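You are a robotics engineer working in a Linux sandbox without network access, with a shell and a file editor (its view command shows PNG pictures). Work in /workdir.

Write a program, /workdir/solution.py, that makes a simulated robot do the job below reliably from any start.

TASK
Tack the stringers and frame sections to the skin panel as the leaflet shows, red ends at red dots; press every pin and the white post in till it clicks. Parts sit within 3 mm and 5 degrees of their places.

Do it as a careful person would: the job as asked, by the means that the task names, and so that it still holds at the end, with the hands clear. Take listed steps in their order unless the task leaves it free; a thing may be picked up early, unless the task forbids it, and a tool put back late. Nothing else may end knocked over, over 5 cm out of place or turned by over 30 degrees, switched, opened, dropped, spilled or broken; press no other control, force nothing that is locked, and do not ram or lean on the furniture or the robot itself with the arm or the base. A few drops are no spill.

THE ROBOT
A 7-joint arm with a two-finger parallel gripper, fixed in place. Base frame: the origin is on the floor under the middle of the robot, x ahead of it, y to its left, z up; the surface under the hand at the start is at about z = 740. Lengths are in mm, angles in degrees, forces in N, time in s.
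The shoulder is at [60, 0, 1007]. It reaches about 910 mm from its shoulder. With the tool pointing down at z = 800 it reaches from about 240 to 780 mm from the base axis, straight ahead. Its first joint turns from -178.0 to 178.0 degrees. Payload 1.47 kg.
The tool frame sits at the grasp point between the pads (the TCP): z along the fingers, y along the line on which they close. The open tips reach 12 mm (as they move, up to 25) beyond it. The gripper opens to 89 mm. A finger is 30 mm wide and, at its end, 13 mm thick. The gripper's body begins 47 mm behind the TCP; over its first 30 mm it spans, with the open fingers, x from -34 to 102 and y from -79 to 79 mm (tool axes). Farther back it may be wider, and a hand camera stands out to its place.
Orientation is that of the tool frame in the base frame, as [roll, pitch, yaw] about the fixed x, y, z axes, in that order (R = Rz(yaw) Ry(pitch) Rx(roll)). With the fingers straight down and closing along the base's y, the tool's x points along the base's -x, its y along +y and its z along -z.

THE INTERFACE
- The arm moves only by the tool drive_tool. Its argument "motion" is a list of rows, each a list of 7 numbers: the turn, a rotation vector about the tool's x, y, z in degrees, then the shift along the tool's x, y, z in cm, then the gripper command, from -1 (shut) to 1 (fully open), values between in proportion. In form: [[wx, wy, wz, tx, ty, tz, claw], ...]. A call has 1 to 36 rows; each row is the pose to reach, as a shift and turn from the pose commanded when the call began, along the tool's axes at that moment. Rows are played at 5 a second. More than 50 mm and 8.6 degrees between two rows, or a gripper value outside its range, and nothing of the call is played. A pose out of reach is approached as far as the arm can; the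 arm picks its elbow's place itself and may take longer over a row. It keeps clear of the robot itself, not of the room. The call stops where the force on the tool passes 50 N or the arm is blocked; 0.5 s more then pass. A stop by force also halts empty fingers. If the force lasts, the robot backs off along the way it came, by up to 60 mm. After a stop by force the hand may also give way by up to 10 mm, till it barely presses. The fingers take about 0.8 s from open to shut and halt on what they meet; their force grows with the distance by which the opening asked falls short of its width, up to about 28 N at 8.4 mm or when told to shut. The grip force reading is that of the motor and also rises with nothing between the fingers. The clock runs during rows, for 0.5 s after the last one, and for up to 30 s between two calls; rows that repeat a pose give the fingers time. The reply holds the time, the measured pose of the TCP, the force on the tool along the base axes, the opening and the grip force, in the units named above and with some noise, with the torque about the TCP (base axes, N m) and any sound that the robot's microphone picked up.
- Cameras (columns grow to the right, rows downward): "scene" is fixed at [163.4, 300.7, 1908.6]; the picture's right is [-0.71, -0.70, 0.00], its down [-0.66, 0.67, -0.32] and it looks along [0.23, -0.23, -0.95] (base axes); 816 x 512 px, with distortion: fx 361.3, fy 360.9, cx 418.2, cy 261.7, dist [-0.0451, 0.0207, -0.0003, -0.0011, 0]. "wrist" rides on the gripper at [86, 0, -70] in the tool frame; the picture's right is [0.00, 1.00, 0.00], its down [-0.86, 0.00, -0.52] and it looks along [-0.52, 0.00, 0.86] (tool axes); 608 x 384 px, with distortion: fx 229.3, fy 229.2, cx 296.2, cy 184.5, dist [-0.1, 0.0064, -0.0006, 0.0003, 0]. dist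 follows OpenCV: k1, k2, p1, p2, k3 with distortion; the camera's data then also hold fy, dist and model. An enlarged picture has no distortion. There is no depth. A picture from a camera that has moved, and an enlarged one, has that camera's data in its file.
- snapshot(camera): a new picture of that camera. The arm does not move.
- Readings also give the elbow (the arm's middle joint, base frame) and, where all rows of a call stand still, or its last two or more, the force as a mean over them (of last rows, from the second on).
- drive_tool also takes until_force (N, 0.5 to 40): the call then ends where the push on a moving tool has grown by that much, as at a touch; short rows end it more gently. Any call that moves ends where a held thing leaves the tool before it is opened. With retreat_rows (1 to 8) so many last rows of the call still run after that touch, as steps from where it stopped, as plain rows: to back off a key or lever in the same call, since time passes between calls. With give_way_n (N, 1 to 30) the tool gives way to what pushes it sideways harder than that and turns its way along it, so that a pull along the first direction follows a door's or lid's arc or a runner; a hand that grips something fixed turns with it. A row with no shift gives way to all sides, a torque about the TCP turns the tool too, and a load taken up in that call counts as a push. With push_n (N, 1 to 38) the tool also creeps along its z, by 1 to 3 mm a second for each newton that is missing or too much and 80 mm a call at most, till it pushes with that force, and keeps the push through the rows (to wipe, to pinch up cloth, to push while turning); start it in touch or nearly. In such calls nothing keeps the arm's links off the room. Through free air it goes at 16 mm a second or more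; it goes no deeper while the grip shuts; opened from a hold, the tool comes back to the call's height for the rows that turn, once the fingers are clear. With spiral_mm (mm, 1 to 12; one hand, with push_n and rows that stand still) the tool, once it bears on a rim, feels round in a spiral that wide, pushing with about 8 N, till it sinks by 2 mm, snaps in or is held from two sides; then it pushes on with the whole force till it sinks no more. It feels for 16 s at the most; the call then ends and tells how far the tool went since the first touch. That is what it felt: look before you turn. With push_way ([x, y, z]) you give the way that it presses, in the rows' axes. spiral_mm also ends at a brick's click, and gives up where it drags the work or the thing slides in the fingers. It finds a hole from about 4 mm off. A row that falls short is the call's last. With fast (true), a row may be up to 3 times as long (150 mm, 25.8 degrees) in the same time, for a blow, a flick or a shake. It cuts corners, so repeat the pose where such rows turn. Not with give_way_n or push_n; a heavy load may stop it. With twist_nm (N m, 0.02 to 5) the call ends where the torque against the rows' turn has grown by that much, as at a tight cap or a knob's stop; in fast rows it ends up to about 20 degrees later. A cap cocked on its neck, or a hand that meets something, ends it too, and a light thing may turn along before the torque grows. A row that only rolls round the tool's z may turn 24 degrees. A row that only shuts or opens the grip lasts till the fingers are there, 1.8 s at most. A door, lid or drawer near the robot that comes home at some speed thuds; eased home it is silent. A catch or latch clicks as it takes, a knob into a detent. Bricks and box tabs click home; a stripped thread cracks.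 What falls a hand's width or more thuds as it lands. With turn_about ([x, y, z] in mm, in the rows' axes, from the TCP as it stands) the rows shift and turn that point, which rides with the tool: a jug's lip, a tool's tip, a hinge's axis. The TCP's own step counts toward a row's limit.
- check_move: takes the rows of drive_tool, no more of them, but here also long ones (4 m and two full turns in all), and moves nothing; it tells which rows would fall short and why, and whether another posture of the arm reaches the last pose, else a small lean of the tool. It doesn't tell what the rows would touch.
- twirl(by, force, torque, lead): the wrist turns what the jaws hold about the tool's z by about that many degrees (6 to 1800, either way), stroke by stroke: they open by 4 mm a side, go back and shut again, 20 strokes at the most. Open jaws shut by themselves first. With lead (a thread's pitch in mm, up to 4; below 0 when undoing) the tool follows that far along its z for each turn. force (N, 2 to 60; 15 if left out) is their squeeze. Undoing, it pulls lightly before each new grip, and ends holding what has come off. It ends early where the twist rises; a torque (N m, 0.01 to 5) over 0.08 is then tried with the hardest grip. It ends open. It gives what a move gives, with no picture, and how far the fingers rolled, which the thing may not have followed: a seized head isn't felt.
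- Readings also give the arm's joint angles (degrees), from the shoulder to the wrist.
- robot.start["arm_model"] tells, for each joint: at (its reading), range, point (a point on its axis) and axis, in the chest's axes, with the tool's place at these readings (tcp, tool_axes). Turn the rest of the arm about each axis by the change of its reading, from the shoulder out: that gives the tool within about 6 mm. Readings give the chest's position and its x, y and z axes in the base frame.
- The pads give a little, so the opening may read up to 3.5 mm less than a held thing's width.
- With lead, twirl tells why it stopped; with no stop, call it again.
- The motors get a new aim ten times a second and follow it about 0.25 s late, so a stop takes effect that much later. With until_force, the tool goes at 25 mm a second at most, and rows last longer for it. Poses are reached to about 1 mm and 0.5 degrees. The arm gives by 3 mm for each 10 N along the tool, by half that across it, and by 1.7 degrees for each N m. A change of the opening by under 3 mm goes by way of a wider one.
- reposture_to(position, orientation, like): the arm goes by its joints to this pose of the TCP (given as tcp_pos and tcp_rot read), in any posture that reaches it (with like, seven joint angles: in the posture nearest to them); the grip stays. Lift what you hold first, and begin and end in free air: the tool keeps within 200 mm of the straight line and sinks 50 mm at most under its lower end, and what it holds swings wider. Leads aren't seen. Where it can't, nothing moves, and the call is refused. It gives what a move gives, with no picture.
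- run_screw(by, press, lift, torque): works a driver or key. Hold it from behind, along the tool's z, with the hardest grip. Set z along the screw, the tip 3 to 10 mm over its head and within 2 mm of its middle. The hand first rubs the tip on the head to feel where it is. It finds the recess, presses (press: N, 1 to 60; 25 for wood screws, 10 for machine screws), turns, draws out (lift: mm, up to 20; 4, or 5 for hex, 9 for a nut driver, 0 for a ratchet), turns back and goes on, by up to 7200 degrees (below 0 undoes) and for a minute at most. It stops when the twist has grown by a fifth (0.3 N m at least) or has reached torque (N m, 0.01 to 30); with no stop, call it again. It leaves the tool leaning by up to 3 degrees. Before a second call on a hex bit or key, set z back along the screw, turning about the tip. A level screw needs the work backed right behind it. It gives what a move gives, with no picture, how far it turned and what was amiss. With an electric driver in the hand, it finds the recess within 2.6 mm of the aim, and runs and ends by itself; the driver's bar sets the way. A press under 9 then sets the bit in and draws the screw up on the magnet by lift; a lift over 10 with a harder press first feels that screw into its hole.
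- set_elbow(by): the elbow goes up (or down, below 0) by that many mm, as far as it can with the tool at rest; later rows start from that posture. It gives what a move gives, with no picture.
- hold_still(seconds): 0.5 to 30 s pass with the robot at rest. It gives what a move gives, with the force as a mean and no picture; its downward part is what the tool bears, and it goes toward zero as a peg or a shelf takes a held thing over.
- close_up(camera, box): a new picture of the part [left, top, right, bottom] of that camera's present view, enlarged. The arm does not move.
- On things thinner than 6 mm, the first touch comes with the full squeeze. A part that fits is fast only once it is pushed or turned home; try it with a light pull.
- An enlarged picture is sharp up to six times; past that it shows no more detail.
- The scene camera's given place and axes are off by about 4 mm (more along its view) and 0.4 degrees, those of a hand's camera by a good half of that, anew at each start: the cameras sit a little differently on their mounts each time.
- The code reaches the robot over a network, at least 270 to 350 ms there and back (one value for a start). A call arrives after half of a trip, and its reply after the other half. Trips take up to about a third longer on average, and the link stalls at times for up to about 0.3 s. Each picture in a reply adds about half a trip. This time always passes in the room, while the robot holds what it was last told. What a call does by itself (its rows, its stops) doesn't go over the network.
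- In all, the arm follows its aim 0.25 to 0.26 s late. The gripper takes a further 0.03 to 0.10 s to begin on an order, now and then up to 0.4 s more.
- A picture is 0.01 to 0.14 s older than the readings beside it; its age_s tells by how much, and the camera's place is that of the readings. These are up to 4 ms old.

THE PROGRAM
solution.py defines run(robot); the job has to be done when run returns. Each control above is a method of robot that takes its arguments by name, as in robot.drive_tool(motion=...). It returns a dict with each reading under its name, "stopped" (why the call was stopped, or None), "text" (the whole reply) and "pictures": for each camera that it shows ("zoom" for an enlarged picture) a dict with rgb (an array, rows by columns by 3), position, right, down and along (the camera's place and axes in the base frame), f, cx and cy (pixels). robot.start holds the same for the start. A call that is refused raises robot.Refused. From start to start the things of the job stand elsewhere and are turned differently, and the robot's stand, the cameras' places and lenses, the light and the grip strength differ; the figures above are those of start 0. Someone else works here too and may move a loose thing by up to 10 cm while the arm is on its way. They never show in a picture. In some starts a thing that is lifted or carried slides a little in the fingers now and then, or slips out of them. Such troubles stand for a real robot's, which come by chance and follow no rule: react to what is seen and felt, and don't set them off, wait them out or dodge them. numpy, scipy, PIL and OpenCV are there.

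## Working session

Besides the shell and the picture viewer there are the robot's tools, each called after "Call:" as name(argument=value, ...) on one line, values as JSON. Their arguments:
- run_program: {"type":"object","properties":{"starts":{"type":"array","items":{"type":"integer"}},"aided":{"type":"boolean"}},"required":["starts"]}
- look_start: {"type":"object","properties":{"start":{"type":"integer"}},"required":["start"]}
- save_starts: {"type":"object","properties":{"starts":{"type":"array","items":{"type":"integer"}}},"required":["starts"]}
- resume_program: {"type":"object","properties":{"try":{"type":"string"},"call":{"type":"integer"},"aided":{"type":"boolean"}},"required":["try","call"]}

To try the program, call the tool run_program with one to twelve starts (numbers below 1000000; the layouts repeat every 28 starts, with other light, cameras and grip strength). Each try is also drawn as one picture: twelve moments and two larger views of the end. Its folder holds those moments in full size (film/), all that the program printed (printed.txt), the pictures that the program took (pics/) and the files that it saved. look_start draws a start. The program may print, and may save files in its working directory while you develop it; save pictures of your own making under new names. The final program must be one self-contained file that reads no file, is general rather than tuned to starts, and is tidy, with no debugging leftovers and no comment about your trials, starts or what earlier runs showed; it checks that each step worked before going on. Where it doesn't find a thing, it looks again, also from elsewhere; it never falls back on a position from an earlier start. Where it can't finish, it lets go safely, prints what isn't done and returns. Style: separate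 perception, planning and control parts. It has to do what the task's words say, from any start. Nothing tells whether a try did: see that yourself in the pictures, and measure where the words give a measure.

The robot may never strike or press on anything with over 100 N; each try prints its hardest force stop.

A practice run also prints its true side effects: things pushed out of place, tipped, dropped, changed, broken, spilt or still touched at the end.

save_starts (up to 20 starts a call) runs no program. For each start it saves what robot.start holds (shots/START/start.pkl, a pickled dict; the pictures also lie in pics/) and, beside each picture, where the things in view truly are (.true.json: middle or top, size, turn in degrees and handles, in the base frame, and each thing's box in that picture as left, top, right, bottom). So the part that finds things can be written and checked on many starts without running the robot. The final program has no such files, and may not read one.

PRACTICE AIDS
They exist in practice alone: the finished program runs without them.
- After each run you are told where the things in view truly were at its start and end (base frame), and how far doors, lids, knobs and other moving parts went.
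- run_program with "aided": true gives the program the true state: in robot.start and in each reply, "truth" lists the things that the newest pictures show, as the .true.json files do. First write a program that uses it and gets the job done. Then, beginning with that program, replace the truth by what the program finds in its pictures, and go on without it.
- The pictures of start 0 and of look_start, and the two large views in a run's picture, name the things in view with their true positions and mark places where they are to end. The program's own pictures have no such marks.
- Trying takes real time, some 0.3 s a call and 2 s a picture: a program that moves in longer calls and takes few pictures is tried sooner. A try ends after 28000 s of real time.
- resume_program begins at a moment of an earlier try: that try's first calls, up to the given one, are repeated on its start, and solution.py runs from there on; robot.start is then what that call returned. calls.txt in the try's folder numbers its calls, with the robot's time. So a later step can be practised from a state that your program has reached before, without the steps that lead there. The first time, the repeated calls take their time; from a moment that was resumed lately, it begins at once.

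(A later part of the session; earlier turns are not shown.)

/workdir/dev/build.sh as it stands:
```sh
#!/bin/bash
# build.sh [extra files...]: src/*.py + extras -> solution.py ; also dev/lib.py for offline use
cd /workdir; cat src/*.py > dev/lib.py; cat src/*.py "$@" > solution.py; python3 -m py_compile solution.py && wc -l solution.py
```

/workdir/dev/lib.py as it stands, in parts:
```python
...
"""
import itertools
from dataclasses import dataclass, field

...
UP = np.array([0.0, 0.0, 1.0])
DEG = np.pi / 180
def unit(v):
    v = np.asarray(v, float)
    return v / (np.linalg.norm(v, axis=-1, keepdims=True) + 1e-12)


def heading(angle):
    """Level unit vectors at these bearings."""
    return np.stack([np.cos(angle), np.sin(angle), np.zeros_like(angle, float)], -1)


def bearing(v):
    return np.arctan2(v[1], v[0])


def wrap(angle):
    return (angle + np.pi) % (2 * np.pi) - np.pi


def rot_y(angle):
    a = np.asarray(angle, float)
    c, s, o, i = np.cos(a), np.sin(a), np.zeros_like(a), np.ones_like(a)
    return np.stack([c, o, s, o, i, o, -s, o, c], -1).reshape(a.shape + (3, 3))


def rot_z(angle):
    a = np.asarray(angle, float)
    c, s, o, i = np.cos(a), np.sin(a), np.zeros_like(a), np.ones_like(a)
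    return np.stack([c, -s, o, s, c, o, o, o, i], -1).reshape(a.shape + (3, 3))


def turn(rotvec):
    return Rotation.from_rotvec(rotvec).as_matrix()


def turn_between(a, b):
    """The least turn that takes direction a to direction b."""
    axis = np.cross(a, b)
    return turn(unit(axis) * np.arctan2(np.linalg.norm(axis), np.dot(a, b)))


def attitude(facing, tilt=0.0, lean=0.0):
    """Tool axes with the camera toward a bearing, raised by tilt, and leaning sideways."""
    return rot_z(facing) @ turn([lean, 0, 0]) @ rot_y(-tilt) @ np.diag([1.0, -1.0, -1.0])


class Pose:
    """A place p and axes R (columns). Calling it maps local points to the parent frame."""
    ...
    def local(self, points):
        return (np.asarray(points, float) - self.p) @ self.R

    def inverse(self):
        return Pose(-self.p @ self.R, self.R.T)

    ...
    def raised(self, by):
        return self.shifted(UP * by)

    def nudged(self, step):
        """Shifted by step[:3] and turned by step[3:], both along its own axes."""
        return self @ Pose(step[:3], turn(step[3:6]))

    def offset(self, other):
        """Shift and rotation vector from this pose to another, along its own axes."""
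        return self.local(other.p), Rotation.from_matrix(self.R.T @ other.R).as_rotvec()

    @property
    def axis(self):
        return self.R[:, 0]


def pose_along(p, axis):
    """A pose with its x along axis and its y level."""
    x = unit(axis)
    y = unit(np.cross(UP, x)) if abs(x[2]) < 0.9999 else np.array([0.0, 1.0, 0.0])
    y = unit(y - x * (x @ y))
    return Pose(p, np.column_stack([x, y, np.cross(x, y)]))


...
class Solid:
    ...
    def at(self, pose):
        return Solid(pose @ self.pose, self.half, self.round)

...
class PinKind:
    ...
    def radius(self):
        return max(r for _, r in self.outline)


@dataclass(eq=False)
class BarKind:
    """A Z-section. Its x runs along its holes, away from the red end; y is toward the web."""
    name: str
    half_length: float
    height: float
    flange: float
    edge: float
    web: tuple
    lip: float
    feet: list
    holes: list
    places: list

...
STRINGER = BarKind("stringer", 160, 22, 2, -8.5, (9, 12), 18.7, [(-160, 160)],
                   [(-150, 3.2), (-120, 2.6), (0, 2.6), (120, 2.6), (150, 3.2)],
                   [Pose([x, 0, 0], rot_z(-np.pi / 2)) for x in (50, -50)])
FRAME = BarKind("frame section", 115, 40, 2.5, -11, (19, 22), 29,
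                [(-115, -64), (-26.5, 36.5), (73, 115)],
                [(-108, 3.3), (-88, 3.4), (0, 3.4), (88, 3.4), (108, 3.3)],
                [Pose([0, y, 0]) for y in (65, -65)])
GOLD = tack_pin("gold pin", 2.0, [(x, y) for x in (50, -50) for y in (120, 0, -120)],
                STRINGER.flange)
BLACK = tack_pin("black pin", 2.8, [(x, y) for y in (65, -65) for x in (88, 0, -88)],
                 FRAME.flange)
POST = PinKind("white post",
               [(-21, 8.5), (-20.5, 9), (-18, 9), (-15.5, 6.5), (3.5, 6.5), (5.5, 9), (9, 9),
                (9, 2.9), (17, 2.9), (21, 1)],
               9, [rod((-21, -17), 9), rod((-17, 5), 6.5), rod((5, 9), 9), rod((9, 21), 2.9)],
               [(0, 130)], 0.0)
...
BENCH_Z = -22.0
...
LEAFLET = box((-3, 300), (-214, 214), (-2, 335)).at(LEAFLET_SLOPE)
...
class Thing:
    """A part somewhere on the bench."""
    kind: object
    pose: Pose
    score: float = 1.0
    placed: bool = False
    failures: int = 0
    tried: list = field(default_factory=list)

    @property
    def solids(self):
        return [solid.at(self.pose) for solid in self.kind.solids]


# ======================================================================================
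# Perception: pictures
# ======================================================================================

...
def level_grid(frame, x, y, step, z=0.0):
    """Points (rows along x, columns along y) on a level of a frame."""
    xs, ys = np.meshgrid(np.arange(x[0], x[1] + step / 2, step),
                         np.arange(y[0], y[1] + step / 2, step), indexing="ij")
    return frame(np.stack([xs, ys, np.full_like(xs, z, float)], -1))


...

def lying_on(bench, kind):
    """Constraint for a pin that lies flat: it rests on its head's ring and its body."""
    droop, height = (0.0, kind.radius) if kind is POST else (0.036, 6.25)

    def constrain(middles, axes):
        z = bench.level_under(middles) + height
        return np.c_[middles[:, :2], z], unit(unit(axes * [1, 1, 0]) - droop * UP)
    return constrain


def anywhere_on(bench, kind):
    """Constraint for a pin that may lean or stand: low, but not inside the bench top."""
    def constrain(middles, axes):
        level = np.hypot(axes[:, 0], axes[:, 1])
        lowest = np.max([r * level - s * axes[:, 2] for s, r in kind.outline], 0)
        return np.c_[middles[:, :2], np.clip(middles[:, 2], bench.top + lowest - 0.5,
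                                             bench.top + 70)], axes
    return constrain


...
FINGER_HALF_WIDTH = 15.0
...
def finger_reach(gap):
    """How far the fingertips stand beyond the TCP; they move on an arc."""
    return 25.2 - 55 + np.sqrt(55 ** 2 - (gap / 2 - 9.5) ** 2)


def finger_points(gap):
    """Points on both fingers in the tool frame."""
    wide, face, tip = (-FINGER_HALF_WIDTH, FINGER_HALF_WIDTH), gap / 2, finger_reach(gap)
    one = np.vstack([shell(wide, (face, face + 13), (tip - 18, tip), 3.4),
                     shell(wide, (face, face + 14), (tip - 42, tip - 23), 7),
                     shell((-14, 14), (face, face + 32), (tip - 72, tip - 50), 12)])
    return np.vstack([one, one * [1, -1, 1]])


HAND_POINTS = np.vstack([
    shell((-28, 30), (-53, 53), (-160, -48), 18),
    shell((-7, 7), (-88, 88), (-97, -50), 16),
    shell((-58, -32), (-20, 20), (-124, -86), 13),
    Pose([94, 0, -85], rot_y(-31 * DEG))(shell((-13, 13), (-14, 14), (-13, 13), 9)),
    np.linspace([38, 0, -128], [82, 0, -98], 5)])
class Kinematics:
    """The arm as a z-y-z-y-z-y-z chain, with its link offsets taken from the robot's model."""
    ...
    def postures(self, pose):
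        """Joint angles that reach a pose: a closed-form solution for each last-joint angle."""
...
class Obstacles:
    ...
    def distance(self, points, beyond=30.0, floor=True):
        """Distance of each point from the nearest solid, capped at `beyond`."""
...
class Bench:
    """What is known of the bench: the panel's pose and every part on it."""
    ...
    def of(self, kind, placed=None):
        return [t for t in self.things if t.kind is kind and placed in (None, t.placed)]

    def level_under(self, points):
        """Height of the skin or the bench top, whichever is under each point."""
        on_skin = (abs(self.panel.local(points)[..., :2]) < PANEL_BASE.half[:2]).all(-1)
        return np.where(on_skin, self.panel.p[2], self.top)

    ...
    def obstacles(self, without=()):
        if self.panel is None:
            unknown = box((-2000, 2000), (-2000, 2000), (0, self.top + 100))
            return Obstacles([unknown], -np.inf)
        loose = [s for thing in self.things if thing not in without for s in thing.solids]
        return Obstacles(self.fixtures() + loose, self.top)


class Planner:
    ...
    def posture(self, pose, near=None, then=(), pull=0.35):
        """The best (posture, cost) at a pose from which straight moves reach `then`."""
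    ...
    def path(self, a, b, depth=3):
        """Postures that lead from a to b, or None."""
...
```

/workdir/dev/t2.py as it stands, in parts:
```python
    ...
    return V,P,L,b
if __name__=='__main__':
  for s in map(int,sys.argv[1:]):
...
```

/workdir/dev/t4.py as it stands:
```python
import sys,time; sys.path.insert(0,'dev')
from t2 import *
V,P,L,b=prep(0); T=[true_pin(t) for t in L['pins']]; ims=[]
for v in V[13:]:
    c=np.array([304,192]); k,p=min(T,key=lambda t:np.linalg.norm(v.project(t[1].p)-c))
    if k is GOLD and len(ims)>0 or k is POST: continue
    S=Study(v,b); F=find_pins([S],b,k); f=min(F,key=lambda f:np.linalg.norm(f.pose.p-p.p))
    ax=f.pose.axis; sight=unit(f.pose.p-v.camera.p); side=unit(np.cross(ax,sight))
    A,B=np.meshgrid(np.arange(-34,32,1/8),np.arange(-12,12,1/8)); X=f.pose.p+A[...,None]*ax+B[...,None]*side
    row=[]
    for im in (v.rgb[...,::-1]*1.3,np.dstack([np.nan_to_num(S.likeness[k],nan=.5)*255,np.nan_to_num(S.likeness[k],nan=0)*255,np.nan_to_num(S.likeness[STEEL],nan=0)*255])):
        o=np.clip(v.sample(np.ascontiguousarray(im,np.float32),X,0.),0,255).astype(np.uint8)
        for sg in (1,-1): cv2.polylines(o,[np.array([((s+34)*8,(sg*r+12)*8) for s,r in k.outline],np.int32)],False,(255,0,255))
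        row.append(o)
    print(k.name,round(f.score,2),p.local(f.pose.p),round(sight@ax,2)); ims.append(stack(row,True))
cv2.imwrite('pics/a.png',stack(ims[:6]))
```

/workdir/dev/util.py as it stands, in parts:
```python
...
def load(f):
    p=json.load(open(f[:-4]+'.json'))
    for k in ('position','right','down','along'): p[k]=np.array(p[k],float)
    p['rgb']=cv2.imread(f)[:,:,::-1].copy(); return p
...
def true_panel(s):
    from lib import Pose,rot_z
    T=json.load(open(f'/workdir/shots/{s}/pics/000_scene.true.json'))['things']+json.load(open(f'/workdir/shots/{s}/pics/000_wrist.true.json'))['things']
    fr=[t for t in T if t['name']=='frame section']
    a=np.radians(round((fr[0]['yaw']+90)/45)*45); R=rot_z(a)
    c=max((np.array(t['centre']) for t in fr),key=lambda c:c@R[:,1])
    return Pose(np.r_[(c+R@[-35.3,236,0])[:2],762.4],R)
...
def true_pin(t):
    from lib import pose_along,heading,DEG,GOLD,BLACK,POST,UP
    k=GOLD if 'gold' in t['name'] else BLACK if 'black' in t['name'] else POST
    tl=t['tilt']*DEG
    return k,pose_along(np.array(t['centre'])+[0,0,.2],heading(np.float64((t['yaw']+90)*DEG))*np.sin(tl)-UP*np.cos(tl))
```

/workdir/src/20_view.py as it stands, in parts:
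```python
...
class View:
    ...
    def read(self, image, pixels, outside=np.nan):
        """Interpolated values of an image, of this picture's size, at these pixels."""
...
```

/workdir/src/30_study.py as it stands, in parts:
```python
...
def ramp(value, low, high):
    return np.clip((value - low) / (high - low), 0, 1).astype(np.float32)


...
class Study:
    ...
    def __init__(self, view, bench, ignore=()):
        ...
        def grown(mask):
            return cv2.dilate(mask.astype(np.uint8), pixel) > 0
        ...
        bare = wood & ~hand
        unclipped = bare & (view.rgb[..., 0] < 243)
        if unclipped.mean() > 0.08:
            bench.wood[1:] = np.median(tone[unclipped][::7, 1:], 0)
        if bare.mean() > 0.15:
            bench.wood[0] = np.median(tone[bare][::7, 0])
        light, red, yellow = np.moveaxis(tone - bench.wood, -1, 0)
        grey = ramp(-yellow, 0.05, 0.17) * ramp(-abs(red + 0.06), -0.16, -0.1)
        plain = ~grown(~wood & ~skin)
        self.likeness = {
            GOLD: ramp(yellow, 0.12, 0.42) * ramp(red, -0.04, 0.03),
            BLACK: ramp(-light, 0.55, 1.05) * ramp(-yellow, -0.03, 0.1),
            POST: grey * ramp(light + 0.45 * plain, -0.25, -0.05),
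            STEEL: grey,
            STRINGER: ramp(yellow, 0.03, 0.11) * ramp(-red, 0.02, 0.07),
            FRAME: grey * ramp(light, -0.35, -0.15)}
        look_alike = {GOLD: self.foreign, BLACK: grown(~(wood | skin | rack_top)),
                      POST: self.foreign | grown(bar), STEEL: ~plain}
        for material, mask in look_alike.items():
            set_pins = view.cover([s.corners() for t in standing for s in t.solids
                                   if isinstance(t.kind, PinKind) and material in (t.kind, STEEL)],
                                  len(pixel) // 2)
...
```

View /workdir/pics/a.png

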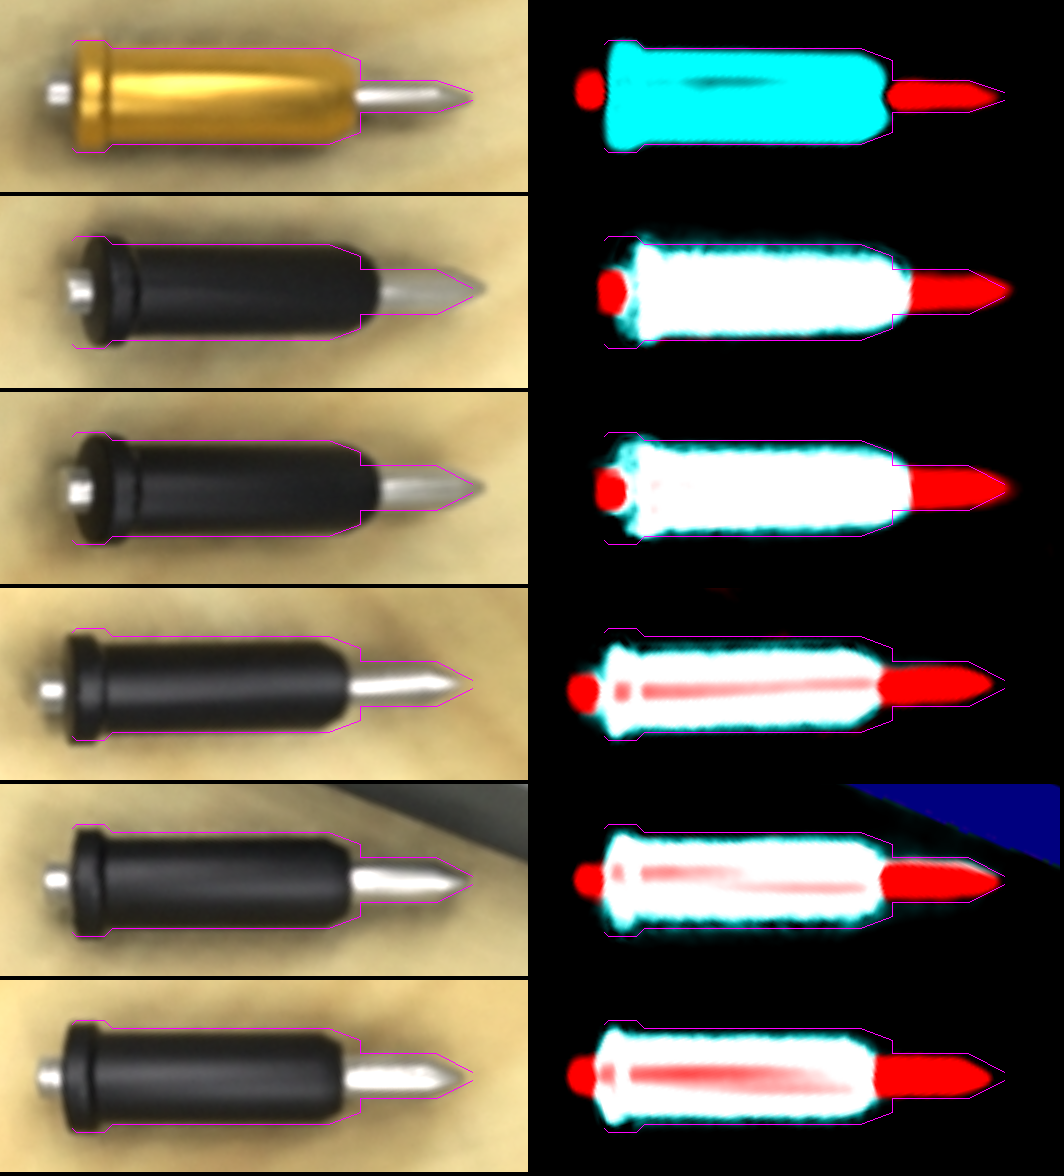

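```bash
cd /workdir; python3 - <<'E'
import re
f='src/30_study.py'; s=open(f).read()
s=s.replace("BLACK: ramp(-light, 0.55, 1.05) * ramp(-yellow, -0.03, 0.1),","BLACK: ramp(-light, 0.35, 0.8) * cv2.dilate(neutral, pixel),")
s=s.replace("        plain = ~grown(~wood & ~skin)\n","        neutral = ramp(-light, 0.55, 1.05) * ramp(-yellow, -0.03, 0.1)\n        plain = ~grown(~wood & ~skin)\n")
s=s.replace("STEEL: grey,","STEEL: grey * ramp(light, -0.8, -0.5),")
open(f,'w').write(s)
E
dev/build.sh; python3 dev/t4.py;  time python3 dev/t3.py 0 2 3 5
```

```text
1326 solution.py
gold pin 0.83 [0.5 0.5 0.8] 0.15
black pin 0.67 [-0.3 -0.8  0.7] 0.39
black pin 0.75 [0.4 0.6 0.8] 0.45
black pin 0.84 [0.4 0.4 0.8] 0.26
black pin 0.73 [-0.4  0.8  0.7] 0.05
black pin 0.82 [0.4 0.2 0.8] -0.04
black pin 0.69 [-0.9  0.1  0.7] 0.23
0 g0.83 g0.84 g0.82 g0.73 g0.74 g0.81 b0.67 b0.75 (xw0.56) b0.84 (xb0.62) b0.73 (xb0.67) b0.82 b0.69 (xb0.65)
2 g0.83!2/1 g0.76 g0.82 g0.82 (xg0.65) g0.73 g0.73 b0.67!2/175 b0.78 (xb0.47) b0.60!16/174 (xb0.56) b0.74 (xw0.67) b0.73!2/1 b0.74
3 g0.86 g0.85 g0.85 g0.87 g0.86 g0.76 b0.83 (xb0.53) b0.68 (xw0.59) b0.72 (xw0.71) b0.81 b0.73 b0.68
5 g0.84 g0.75!2/1 (xg0.90) g0.73!2/2 g0.78 g0.75 g0.75!2/1 b0.77 b0.82 b0.88 (xw0.77) b0.79 (xw0.69) b0.76 b0.78!2/1
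0 [ 0.4  -0.14  0.55  1.07] [0.68 0.58 0.16 0.16]
1 [0.06 0.07 0.56 1.27] [0.49 0.69 0.17 0.32]
real	0m31.385s
user	0m31.020s
sys	0m1.216s
```

```bash
cd /workdir; time python3 dev/t3.py 6 7 8 10
```

```text
6 g0.87 g0.85 g0.82 (xg0.61) g0.83 g0.65!8/16 (xg0.80) g0.85 b0.86 b0.77!1/3 (xb0.79) b0.79 w0.71 (xb0.78) b0.87 b0.80 b0.77
7 g0.76 g0.81!2/1 g0.84 g0.84!2/1 g0.79 (xg0.77) g0.53!10/121 b0.70!1/175 b0.59 b0.75 b0.81!2/2 b0.66!2/1 b0.68!3/2 (xw0.70)
8 g0.86!2/175 g0.79!2/1 g0.86 (xg0.59) g0.78!2/1 (xw0.41) (xw0.45) g0.78 g0.73!2/1 b0.88 b0.81!2/1 b0.80 b0.82 b0.83 b0.75
10 g0.77 g0.79!2/1 (xg0.66) g0.81 g0.79 (xg0.59) g0.76 g0.78!2/1 (xg0.90) b0.85 (xb0.55) b0.73 b0.73 b0.74 b0.81 b0.75
0 [0.19 0.04 0.73 1.03] [0.6  0.54 0.18 0.14]
1 [0.04 0.05 0.71 1.24] [0.58 0.42 0.21 0.29]
real	0m35.168s
user	0m34.690s
sys	0m1.336s
```

```bash
cd /workdir
python3 - <<'E'
f='src/10_drawing.py'; s=open(f).read()
s=s.replace('''        return max(r for _, r in self.outline)

''','''        return max(r for _, r in self.outline)

    @property
    def shank(self):
        return self.point - self.shoulder

    @property
    def places(self):
        return [Pose([x, y, self.seat + self.shoulder], rot_y(np.pi / 2)) for x, y in self.holes]

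    def lying(self, middle, direction):
        """Its pose at rest on a level surface, on its head's ring and its body."""
        droop, height = (0.0, self.radius) if self.seat == 0 else (0.036, 6.25)
        return middle + height * UP, unit(unit(direction * [1, 1, 0]) - droop * UP)

''',1)
s=s.replace('''    failures: int = 0
    tried: list = field(default_factory=list)
''','''    failures: int = 0
''')
s=s.replace('''        return [solid.at(self.pose) for solid in self.kind.solids]
''','''        return [solid.at(self.pose) for solid in self.kind.solids]

    @property
    def corners(self):
        return np.vstack([solid.corners() for solid in self.solids])
''')
open(f,'w').write(s)
f='src/00_head.py'; s=open(f).read()
s=s.replace("import dataclass, field","import dataclass")
s=s.replace('''    @property
    def axis(self):
        return self.R[:, 0]
''','''    def aligned(self, other):
        """Moved to another pose's place and x axis, without rolling about that axis."""
        return Pose(other.p, turn_between(self.axis, other.axis) @ self.R)

    @property
    def axis(self):
        return self.R[:, 0]
''')
s=s.replace('''def rot_y(angle):''','''def angle_between(a, b):
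    return np.arccos(np.clip(np.dot(unit(a), unit(b)), -1, 1))


def rot_y(angle):''')
s=s.replace('''def attitude(facing, tilt=0.0, lean=0.0):
    """Tool axes with the camera toward a bearing, raised by tilt, and leaning sideways."""
    return rot_z(facing) @ turn([lean, 0, 0]) @ rot_y(-tilt) @ np.diag([1.0, -1.0, -1.0])
''','''def attitude(facing, tilt=0.0):
    """Tool axes with the fingers down and the camera toward a bearing, then raised by tilt."""
    return rot_z(facing) @ rot_y(-tilt) @ np.diag([1.0, -1.0, -1.0])
''')
open(f,'w').write(s)
f='src/34_pins.py'; s=open(f).read()
a=s.index('def lying_on'); b=s.index('def anywhere_on')
s=s[:a]+'''def lying_on(bench, kind):
    """Constraint for a pin that lies flat."""
    def constrain(middles, axes):
        return kind.lying(np.c_[middles[:, :2], bench.level_under(middles)], axes)
    return constrain


'''+s[b:]
open(f,'w').write(s)
f='src/40_kinematics.py'; s=open(f).read()
s=s.replace("def finger_points(gap):","@functools.lru_cache(maxsize=64)\ndef finger_points(gap):")
open(f,'w').write(s)
f='src/00_head.py'; s=open(f).read()
s=s.replace("import itertools\n","import functools\nimport itertools\n")
open(f,'w').write(s)
E
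cat > src/50_grasps.py <<'E'
# ======================================================================================
# Planning: how to take hold of a part and where to bring the hand with it
# ======================================================================================

HOVER = 55.0
FLOOR_ROOM = 0.6
LEAST_ROOM = 1.2
RELEASE_PLAY = 7.0


@dataclass
class Hold:
    """A way to hold a part: its pose in the tool frame and its width between the pads."""
    part: Pose
    width: float
    cost: float = 0.0

    def tool(self, pose):
        """Where the tool is when the part has this pose."""
        return pose @ self.part.inverse()


@dataclass
class Visit:
    """A pose that the tool goes straight down to, and the posture at the hover above it."""
    pose: Pose
    posture: np.ndarray
    opening: float
    cost: float
    shortfall: float = 0.0


def hold_by_corner(R, corner, width, cost):
    """The hold with tool axes R and the fingers' lowest corner at a point, in part axes."""
    side = -np.sign(R[2, 0]) if abs(R[2, 0]) > 1e-6 else 0.0
    lowest = R @ [side * FINGER_HALF_WIDTH, 0, finger_reach(width)]
    return Hold(Pose(corner - lowest, R).inverse(), width, cost)


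def corner_depth(kind, station):
    """How far under a lying pin's axis a finger's corner can go."""
    middle, axis = kind.lying(np.zeros(3), np.array([1.0, 0.0, 0.0]))
    return (middle + station * axis)[2] - FLOOR_ROOM - 0.1


def setting_holds(kind):
    """Holds from behind the head, with the point well ahead of the fingers."""
    holds = []
    for slant, cost in ((58, 0.0), (62, 0.2), (54, 0.3), (50, 0.6)):
        for station, extra in ((-10, 0.0), (-14, 0.3)):
            holds.append(hold_by_corner(attitude(0, slant * DEG),
                                        [station, 0, -corner_depth(kind, station)],
                                        2 * kind.radius, cost + extra))
    return holds


def carrying_holds(kind):
    """Holds that serve to lay a pin down elsewhere: from the side, or by its two ends."""
    holds = []
    middle = (kind.head + kind.shoulder) / 2
    for facing, tilt, shift in itertools.product((0, np.pi), (0, 20, 40, 58, -20),
                                                 (0, 7, -7, 13, -13, 19, -19)):
        if tilt == 0 or abs(shift) < 15:
            corner = [middle + shift, 0, -corner_depth(kind, middle + shift + 15 * (tilt == 0))]
            holds.append(hold_by_corner(attitude(facing, tilt * DEG), corner, 2 * kind.radius,
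                                        abs(tilt) / 100 + abs(shift) / 20))
    for facing, (tilt, shift) in itertools.product(
            (np.pi / 2, -np.pi / 2), ((0, 0), (0, 7), (0, -7), (0, 11), (0, -11), (20, -3),
                                      (-20, 3), (35, -1), (50, 0), (60, 1))):
        corner = shift * heading(np.float64(facing)) - UP * corner_depth(kind, kind.point)
        holds.append(hold_by_corner(attitude(facing, tilt * DEG), corner, kind.point - kind.head,
                                    1.5 + abs(tilt) / 100 + abs(shift) / 20))
    return holds


def bar_holds(kind):
    """Holds from above, across the web and the lip."""
    holds = []
    for facing, along, bite in itertools.product((0, np.pi), (0, 18, -18, 36, -36), (16, 10)):
        bite += 6 * (kind is FRAME)
        holds.append(hold_by_corner(attitude(facing), [along, kind.spine, kind.height - bite],
                                    kind.lip - kind.web[0], abs(along) / 25 - bite / 6))
    return holds


def rolled(hold, angle):
    """The same hold on a pin, from farther round its axis."""
    return Hold(hold.part @ Pose(R=turn([angle, 0, 0])), hold.width, hold.cost)


class GraspPlanner(Planner):
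    """Plans the visits that take a thing up and put it in its place."""

    def __init__(self, kinematics, bench, thing=None):
        super().__init__(kinematics, bench.obstacles(without=[thing]))
        self.bench, self.thing = bench, thing

    def room(self, pose, gaps, hover=HOVER):
        """Clearance of the hand on its way down to a pose, with the fingers at these gaps."""
        fingers = pose(np.vstack([finger_points(gap) for gap in gaps]))
        if fingers[:, 2].min() < self.obstacles.floor + FLOOR_ROOM / 2:
            return -1.0
        hand, room = pose(HAND_POINTS), np.inf
        for height in (0, 8, 18, 32, hover):
            room = min(room, self.obstacles.distance(fingers + height * UP, 8, floor=False).min(),
                       self.obstacles.distance(hand + height * UP, 12).min() - 4)
            if room < LEAST_ROOM:
                break
        return room

    def visit(self, pose, width, openings, near=None):
        """The visit to a pose with the first opening that leaves the most room, or None."""
        room, opening = -np.inf, None
        for option in openings:
            found = self.room(pose, (width, option))
            if found > room + 0.5:
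                room, opening = found, option
            if room > 3.5 or found < -6:
                break
        if room < LEAST_ROOM:
            return None
        q, cost = self.posture(pose.raised(HOVER), near, [pose.raised(HOVER / 2), pose], 0.1)
        if q is None:
            return None
        return Visit(pose, q, opening, cost + 0.25 * max(0.0, 5 - room)
                     + 0.05 * (openings[0] - opening))

    def taking(self, hold, near=None):
        """The visit that takes the thing up in this hold, or None."""
        play = (20, 14, 9) if isinstance(self.thing.kind, BarKind) else (12, 8, 5)
        return self.visit(hold.tool(self.thing.pose), hold.width,
                          [hold.width + more for more in play], near)

    def ways_round(self, hold):
        """The hold from each side of the pin's axis that could be free, upright ones first."""
        pose, kind = self.thing.pose, self.thing.kind
        if pose.p[2] - self.bench.level_under(pose.p) < kind.radius + 1.5:
            return [hold]
        angles = sorted(np.arange(-180, 180, 15), key=abs)
        return [rolled(hold, angle * DEG) for angle in angles]

    def best_taking(self, holds, near=None, extra=lambda hold: 0.0):
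        """The best (hold, visit); `extra` gives the cost of what is to follow in a hold."""
        best, least = (None, None), np.inf
        for hold in sorted(holds, key=lambda hold: hold.cost):
            if hold.cost + 0.8 > least:
                break
            ways = [hold] if isinstance(self.thing.kind, BarKind) else self.ways_round(hold)
            for way in ways:
                visit = self.taking(way, near)
                if visit is not None and hold.cost + visit.cost < least:
                    cost = hold.cost + visit.cost + extra(hold)
                    if cost < least:
                        best, least = (way, visit), cost
        return best

    def placing(self, hold, pose, near=None):
        """The visit that sets the held thing down in a pose, or None."""
        return self.visit(hold.tool(pose), hold.width,
                          [hold.width + RELEASE_PLAY + more for more in (4, 0)], near)

    def setting(self, hold, place, near=None):
        """The best visit that puts the held pin into a hole, all or most of the way."""
        visits = []
        for angle in np.arange(0, 360, 10) * DEG:
            for shortfall in (0.0, 3.0, 5.5):
                pose = rolled(hold, angle).tool(place.raised(shortfall))
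                visit = self.visit(pose, hold.width, [hold.width + RELEASE_PLAY], near)
                if visit is not None:
                    visit.shortfall, visit.cost = shortfall, visit.cost + 0.15 * shortfall
                    visits.append(visit)
        return min(visits, key=lambda visit: visit.cost, default=None)

    def pressing(self, place, near=None):
        """The visit that brings the shut fingertips down on the head of a pin that is home."""
        head = place([self.thing.kind.head, 0, 0]) + finger_reach(0) * UP
        ahead = bearing(self.bench.panel.axis)
        visits = [self.visit(Pose(head, attitude(ahead + quarter * np.pi / 2)), 0, [0], near)
                  for quarter in range(4)]
        return min(filter(None, visits), key=lambda visit: visit.cost, default=None)

    def free_spots(self, near):
        """Places on the bench top with room all round, the handiest first."""
        panel = self.bench.panel
        spots = level_grid(panel, (-120, 200), (-600, 600), 20, BENCH_Z).reshape(-1, 3)
        room = self.obstacles.distance(spots + 6 * UP, 75, floor=False)
        cost = (np.linalg.norm(spots - near, axis=1) / 400 - room / 25
                + abs(np.linalg.norm(spots[:, :2], axis=1) - 540) / 100)
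        order = np.argsort(cost)
        return spots[order[room[order] > 38]]

    def laying(self, hold, near):
        """(pin pose, visit) that lays the held pin down where it can be taken to be set."""
        kind = self.thing.kind
        usual = setting_holds(kind)[0]
        for spot in self.free_spots(self.kin.tool(near).p)[:60:3]:
            for swing in np.radians((0, 30, -30, 60, -60, 90, -90)):
                pose = pose_along(*kind.lying(spot, heading(bearing(spot) + swing)))
                later = self.visit(usual.tool(pose), usual.width, [usual.width + 20])
                if later is None or later.cost > 2.5:
                    continue
                for drop, angle in itertools.product((0.3, 2, 5), (0, 15, -15, 30, -30)):
                    visit = self.placing(rolled(self.levelled(hold), angle * DEG),
                                         pose.raised(drop), near)
                    if visit is not None:
                        return pose, visit
        return None, None

    @staticmethod
    def levelled(hold):
        """The same hold, rolled about the pin's axis till the hand is above the pin."""
        hand = hold.part.local([15, 0, -100])
        return rolled(hold, np.arctan2(-hand[1], hand[2]))


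E
cat > dev/t5.py <<'E'
import sys,time; sys.path.insert(0,'dev')
from lib import *; from util import *
def true_bench(s):
    st=pickle.load(open(f'/workdir/shots/{s}/start.pkl','rb')); P=true_panel(s); P.p[2]=762; b=Bench(P); b.leaflet=LEAFLET.at(Pose([255,-20,BENCH_Z]))
    T={}
    for c in ('scene','wrist'):
        for t in json.load(open(f'/workdir/shots/{s}/pics/000_{c}.true.json'))['things']: T[tuple(t['centre'])]=t
    for t in T.values():
        if 'pin' in t['name'] or 'post' in t['name']:
            k,p=true_pin(t)
            if t['tilt']>=86 and t['tilt']<=91 and p.p[2]<751: p=pose_along(*k.lying(np.r_[p.p[:2],740],p.axis))
            b.things.append(Thing(k,p))
    return Kinematics(st),b
if __name__=='__main__':
  for s in map(int,sys.argv[1:]):
    kin,b=true_bench(s); P=b.panel; out=[]; t0=time.time()
    for kind in (STRINGER,GOLD,FRAME,BLACK,POST):
        for place in kind.places:
            place=P@place
            if isinstance(kind,BarKind): b.things.append(Thing(kind,place,placed=True)); continue
            L=b.of(kind,False); tag='?'
            cache={}
            def extra(h):
                if id(h) not in cache: cache[id(h)]=g.setting(h,place)
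                return cache[id(h)].cost if cache[id(h)] else np.inf
            H=setting_holds(kind); th=None
            for t in L:
                g=GraspPlanner(kin,b,t); h,v=g.best_taking(H,None,extra)
                if h: th=t; i=[x.cost for x in H].index(h.cost); tag=f'{i}'; break
            if th is None:
                for t in L:
                    g=GraspPlanner(kin,b,t); h,v=g.best_taking(carrying_holds(kind))
                    if h: th=t; tag='E' if h.width>30 else 'S'; tag+='' if g.laying(h,v.posture)[1] else '!'; break
            if th is None and L: th=L[0]; tag='X'+str(P.local(th.pose.p).round())
            if th is None: th=Thing(kind,place); b.things.append(th)
            g=GraspPlanner(kin,b,th); extra(H[0]); v=cache[id(H[0])]
            if s<2 or v is None: tag+=f'({wrap(bearing(v.pose.axis)-bearing(P.axis))/DEG:.0f},{v.shortfall:.0f},{v.cost:.1f})' if v else '(none)'
            if not g.pressing(place): tag+='P!'
            out.append(tag); th.pose=place; th.placed=True
    print(s,*out,round(time.time()-t0))
E
dev/build.sh; python3 dev/t5.py 0 1
```

```text
1564 solution.py
0 1(170,3,2.5) 3(-160,6,2.7) 1(-170,6,1.5) 3(-180,0,4.9) S(-180,0,5.0) S(-170,6,1.9) 1(-60,6,1.8) S(-70,0,0.2) S(-90,0,0.3) S(-60,6,1.8) S(-70,0,0.1) X[ 251. -392.  -16.](-70,0,0.1) ?(0,3,0.5) 31
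1 2(-180,3,1.7) 7(160,6,2.3) 1(-160,6,2.1) 7(160,6,1.9) S(160,6,3.6) X[-90. 412. -16.](-170,6,3.0) 1(-60,6,1.8) 5(-70,0,0.2) S(-90,0,0.4) S(-60,6,1.8) S(-70,0,0.2) S(-90,0,0.3) ?(40,3,0.5) 34
```

```bash
cd /workdir; cat > dev/t6.py <<'E'
import sys,time; sys.path.insert(0,'dev')
from t5 import *
np.set_printoptions(precision=1,suppress=True,linewidth=200)
for s in (0,1):
  kin,b=true_bench(s); P=b.panel
  for t in b.things:
    g=GraspPlanner(kin,b,t); o=[]
    for h in setting_holds(t.kind)[::2]:
        p=h.tool(t.pose); q,c=g.posture(p.raised(HOVER),None,[p.raised(25),p]); o.append(f'{g.room(p,(14,22)):.1f}/{c:.1f}/{len(kin.postures(p))}')
    print(t.kind.name[0],P.local(t.pose.p)[:2].round(),'r',round(np.hypot(*t.pose.p[:2])),'rel',round(wrap(bearing(t.pose.axis)-bearing(t.pose.p))/DEG),*o)
kin,b=true_bench(0); P=b.panel; b.things=[Thing(STRINGER,P@p,placed=True) for p in STRINGER.places]
g=GraspPlanner(kin,b,None)
for hole in (1,4):
  for h in setting_holds(GOLD)[:1]:
    for a in range(-90,91,15):
        o=[]
        for sh in (0,3,5.5):
            p=rolled(h,a*DEG).tool((P@GOLD.places[hole]).raised(sh)); o.append(round(g.room(p,(14,21)),1))
        print(hole,round(bearing(p.axis)/DEG),np.array(o),round(g.posture(p.raised(HOVER),None,[p])[1],1),end=' | ')
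    print()
E
python3 dev/t6.py
```

```text
g [-164.  336.] r 382 rel 164 5.3/0.8/111 -2.8/0.8/109 8.0/0.8/113 8.0/0.9/114
g [-88. 418.] r 494 rel 164 -4.9/0.9/61 -4.5/1.6/57 -5.3/0.8/72 -5.6/0.8/68
g [-138.  449.] r 483 rel 56 8.0/2.2/411 4.1/2.2/407 8.0/2.2/410 8.0/2.4/405
g [-48. 484.] r 569 rel 66 5.3/0.6/272 -2.8/0.5/270 8.0/0.4/270 8.0/0.5/269
g [133. 451.] r 687 rel -103 8.0/inf/0 8.0/inf/0 8.0/inf/0 8.0/inf/0
g [-179.  424.] r 438 rel -95 8.0/0.5/203 8.0/0.5/191 8.0/0.4/212 8.0/0.3/224
b [ -66. -422.] r 621 rel -154 -2.0/inf/0 -1.6/inf/0 -2.4/inf/0 -2.8/inf/0
b [-160. -191.] r 386 rel -4 7.5/inf/117 8.0/inf/322 5.9/inf/92 4.6/inf/429
b [ 251. -392.] r 834 rel -108 7.0/inf/0 3.3/inf/0 8.0/inf/0 8.0/inf/0
b [ 225. -251.] r 741 rel 151 8.0/inf/0 8.0/inf/0 8.0/inf/0 4.5/inf/0
b [ 225. -457.] r 851 rel 176 -10.4/inf/0 -18.5/inf/0 -8.6/inf/0 -0.8/inf/0
b [ -33. -520.] r 720 rel -51 5.3/0.5/265 -2.8/0.7/273 8.0/0.6/256 8.0/0.5/254
g [127. 414.] r 751 rel -108 2.1/inf/0 3.3/inf/0 1.1/inf/0 0.0/inf/0
g [-174.  196.] r 379 rel 24 8.0/8.1/293 8.0/7.5/302 8.0/8.6/297 8.0/8.3/334
g [-25. 480.] r 683 rel -11 5.3/2.6/558 -2.8/3.0/525 8.0/2.2/583 8.0/1.8/599
g [ 91. 482.] r 766 rel -33 8.0/0.8/356 2.4/0.6/382 8.0/0.7/339 8.0/0.5/312
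g [-90. 412.] r 589 rel 135 -9.0/inf/0 -8.7/inf/0 -8.9/inf/0 -8.8/0.9/87
g [270. 344.] r 836 rel -4 8.0/2.5/576 8.0/2.9/535 8.0/1.8/630 8.0/1.3/549
b [  91. -457.] r 708 rel -149 8.0/inf/0 8.0/inf/0 8.0/inf/0 8.0/inf/0
b [ 249. -426.] r 825 rel 157 -16.7/inf/0 -23.2/inf/0 -8.6/inf/0 -3.9/inf/0
b [-111. -293.] r 448 rel -147 6.0/0.6/85 7.6/0.6/82 4.4/0.6/88 2.7/0.5/93
b [ -41. -478.] r 622 rel -162 8.0/inf/0 8.0/inf/0 8.0/inf/0 8.0/inf/0
b [ 253. -346.] r 793 rel -159 8.0/inf/0 6.7/inf/0 8.0/inf/0 8.0/inf/0
b [ 172. -193.] r 667 rel -50 -1.2/0.9/338 -6.8/0.9/339 2.2/0.8/332 3.8/0.5/321
1 -90 [-1.5 -1.5 -1.5] 0.2 | 1 -75 [-1.4 -1.4 -1.4] 0.2 | 1 -60 [-1.4 -1.5 -1.4] 0.1 | 1 -45 [-1.3 -1.5 -1.4] 0.1 | 1 -30 [-1.4 -1.5 -1.4] 0.1 | 1 -15 [-1.4 -1.5 -1.4] 0.0 | 1 0 [-1.  -1.5 -1.4] 0.0 | 1 15 [-1.4 -1.5 -1.4] 0.1 | 1 30 [-1.4 -1.5 -1.4] 0.1 | 1 45 [-1.3 -1.5 -1.4] 0.1 | 1 60 [-1.4 -1.5 -1.4] 0.1 | 1 75 [-1.4 -1.4 -1.4] 0.2 | 1 90 [-1.5 -1.5 -1.5] 0.2 | 
4 -90 [-1.5 -1.5 -1.5] 0.4 | 4 -75 [-1.4 -1.4 -1.4] 0.2 | 4 -60 [-1.4 -1.5 -1.4] 0.2 | 4 -45 [-1.3 -1.5 -1.4] 0.1 | 4 -30 [-1.4 -1.5 -1.4] 0.1 | 4 -15 [-1.4 -1.5 -1.4] 0.0 | 4 0 [-1.  -1.5 -1.4] 0.1 | 4 15 [-1.4 -1.5 -1.4] 0.1 | 4 30 [-1.4 -1.5 -1.4] 0.1 | 4 45 [-1.3 -1.5 -1.4] 0.2 | 4 60 [-1.4 -1.5 -1.4] 2.0 | 4 75 [-1.4 -1.4 -1.4] 0.3 | 4 90 [-1.5 -1.5 -1.5] 0.3 | 
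```

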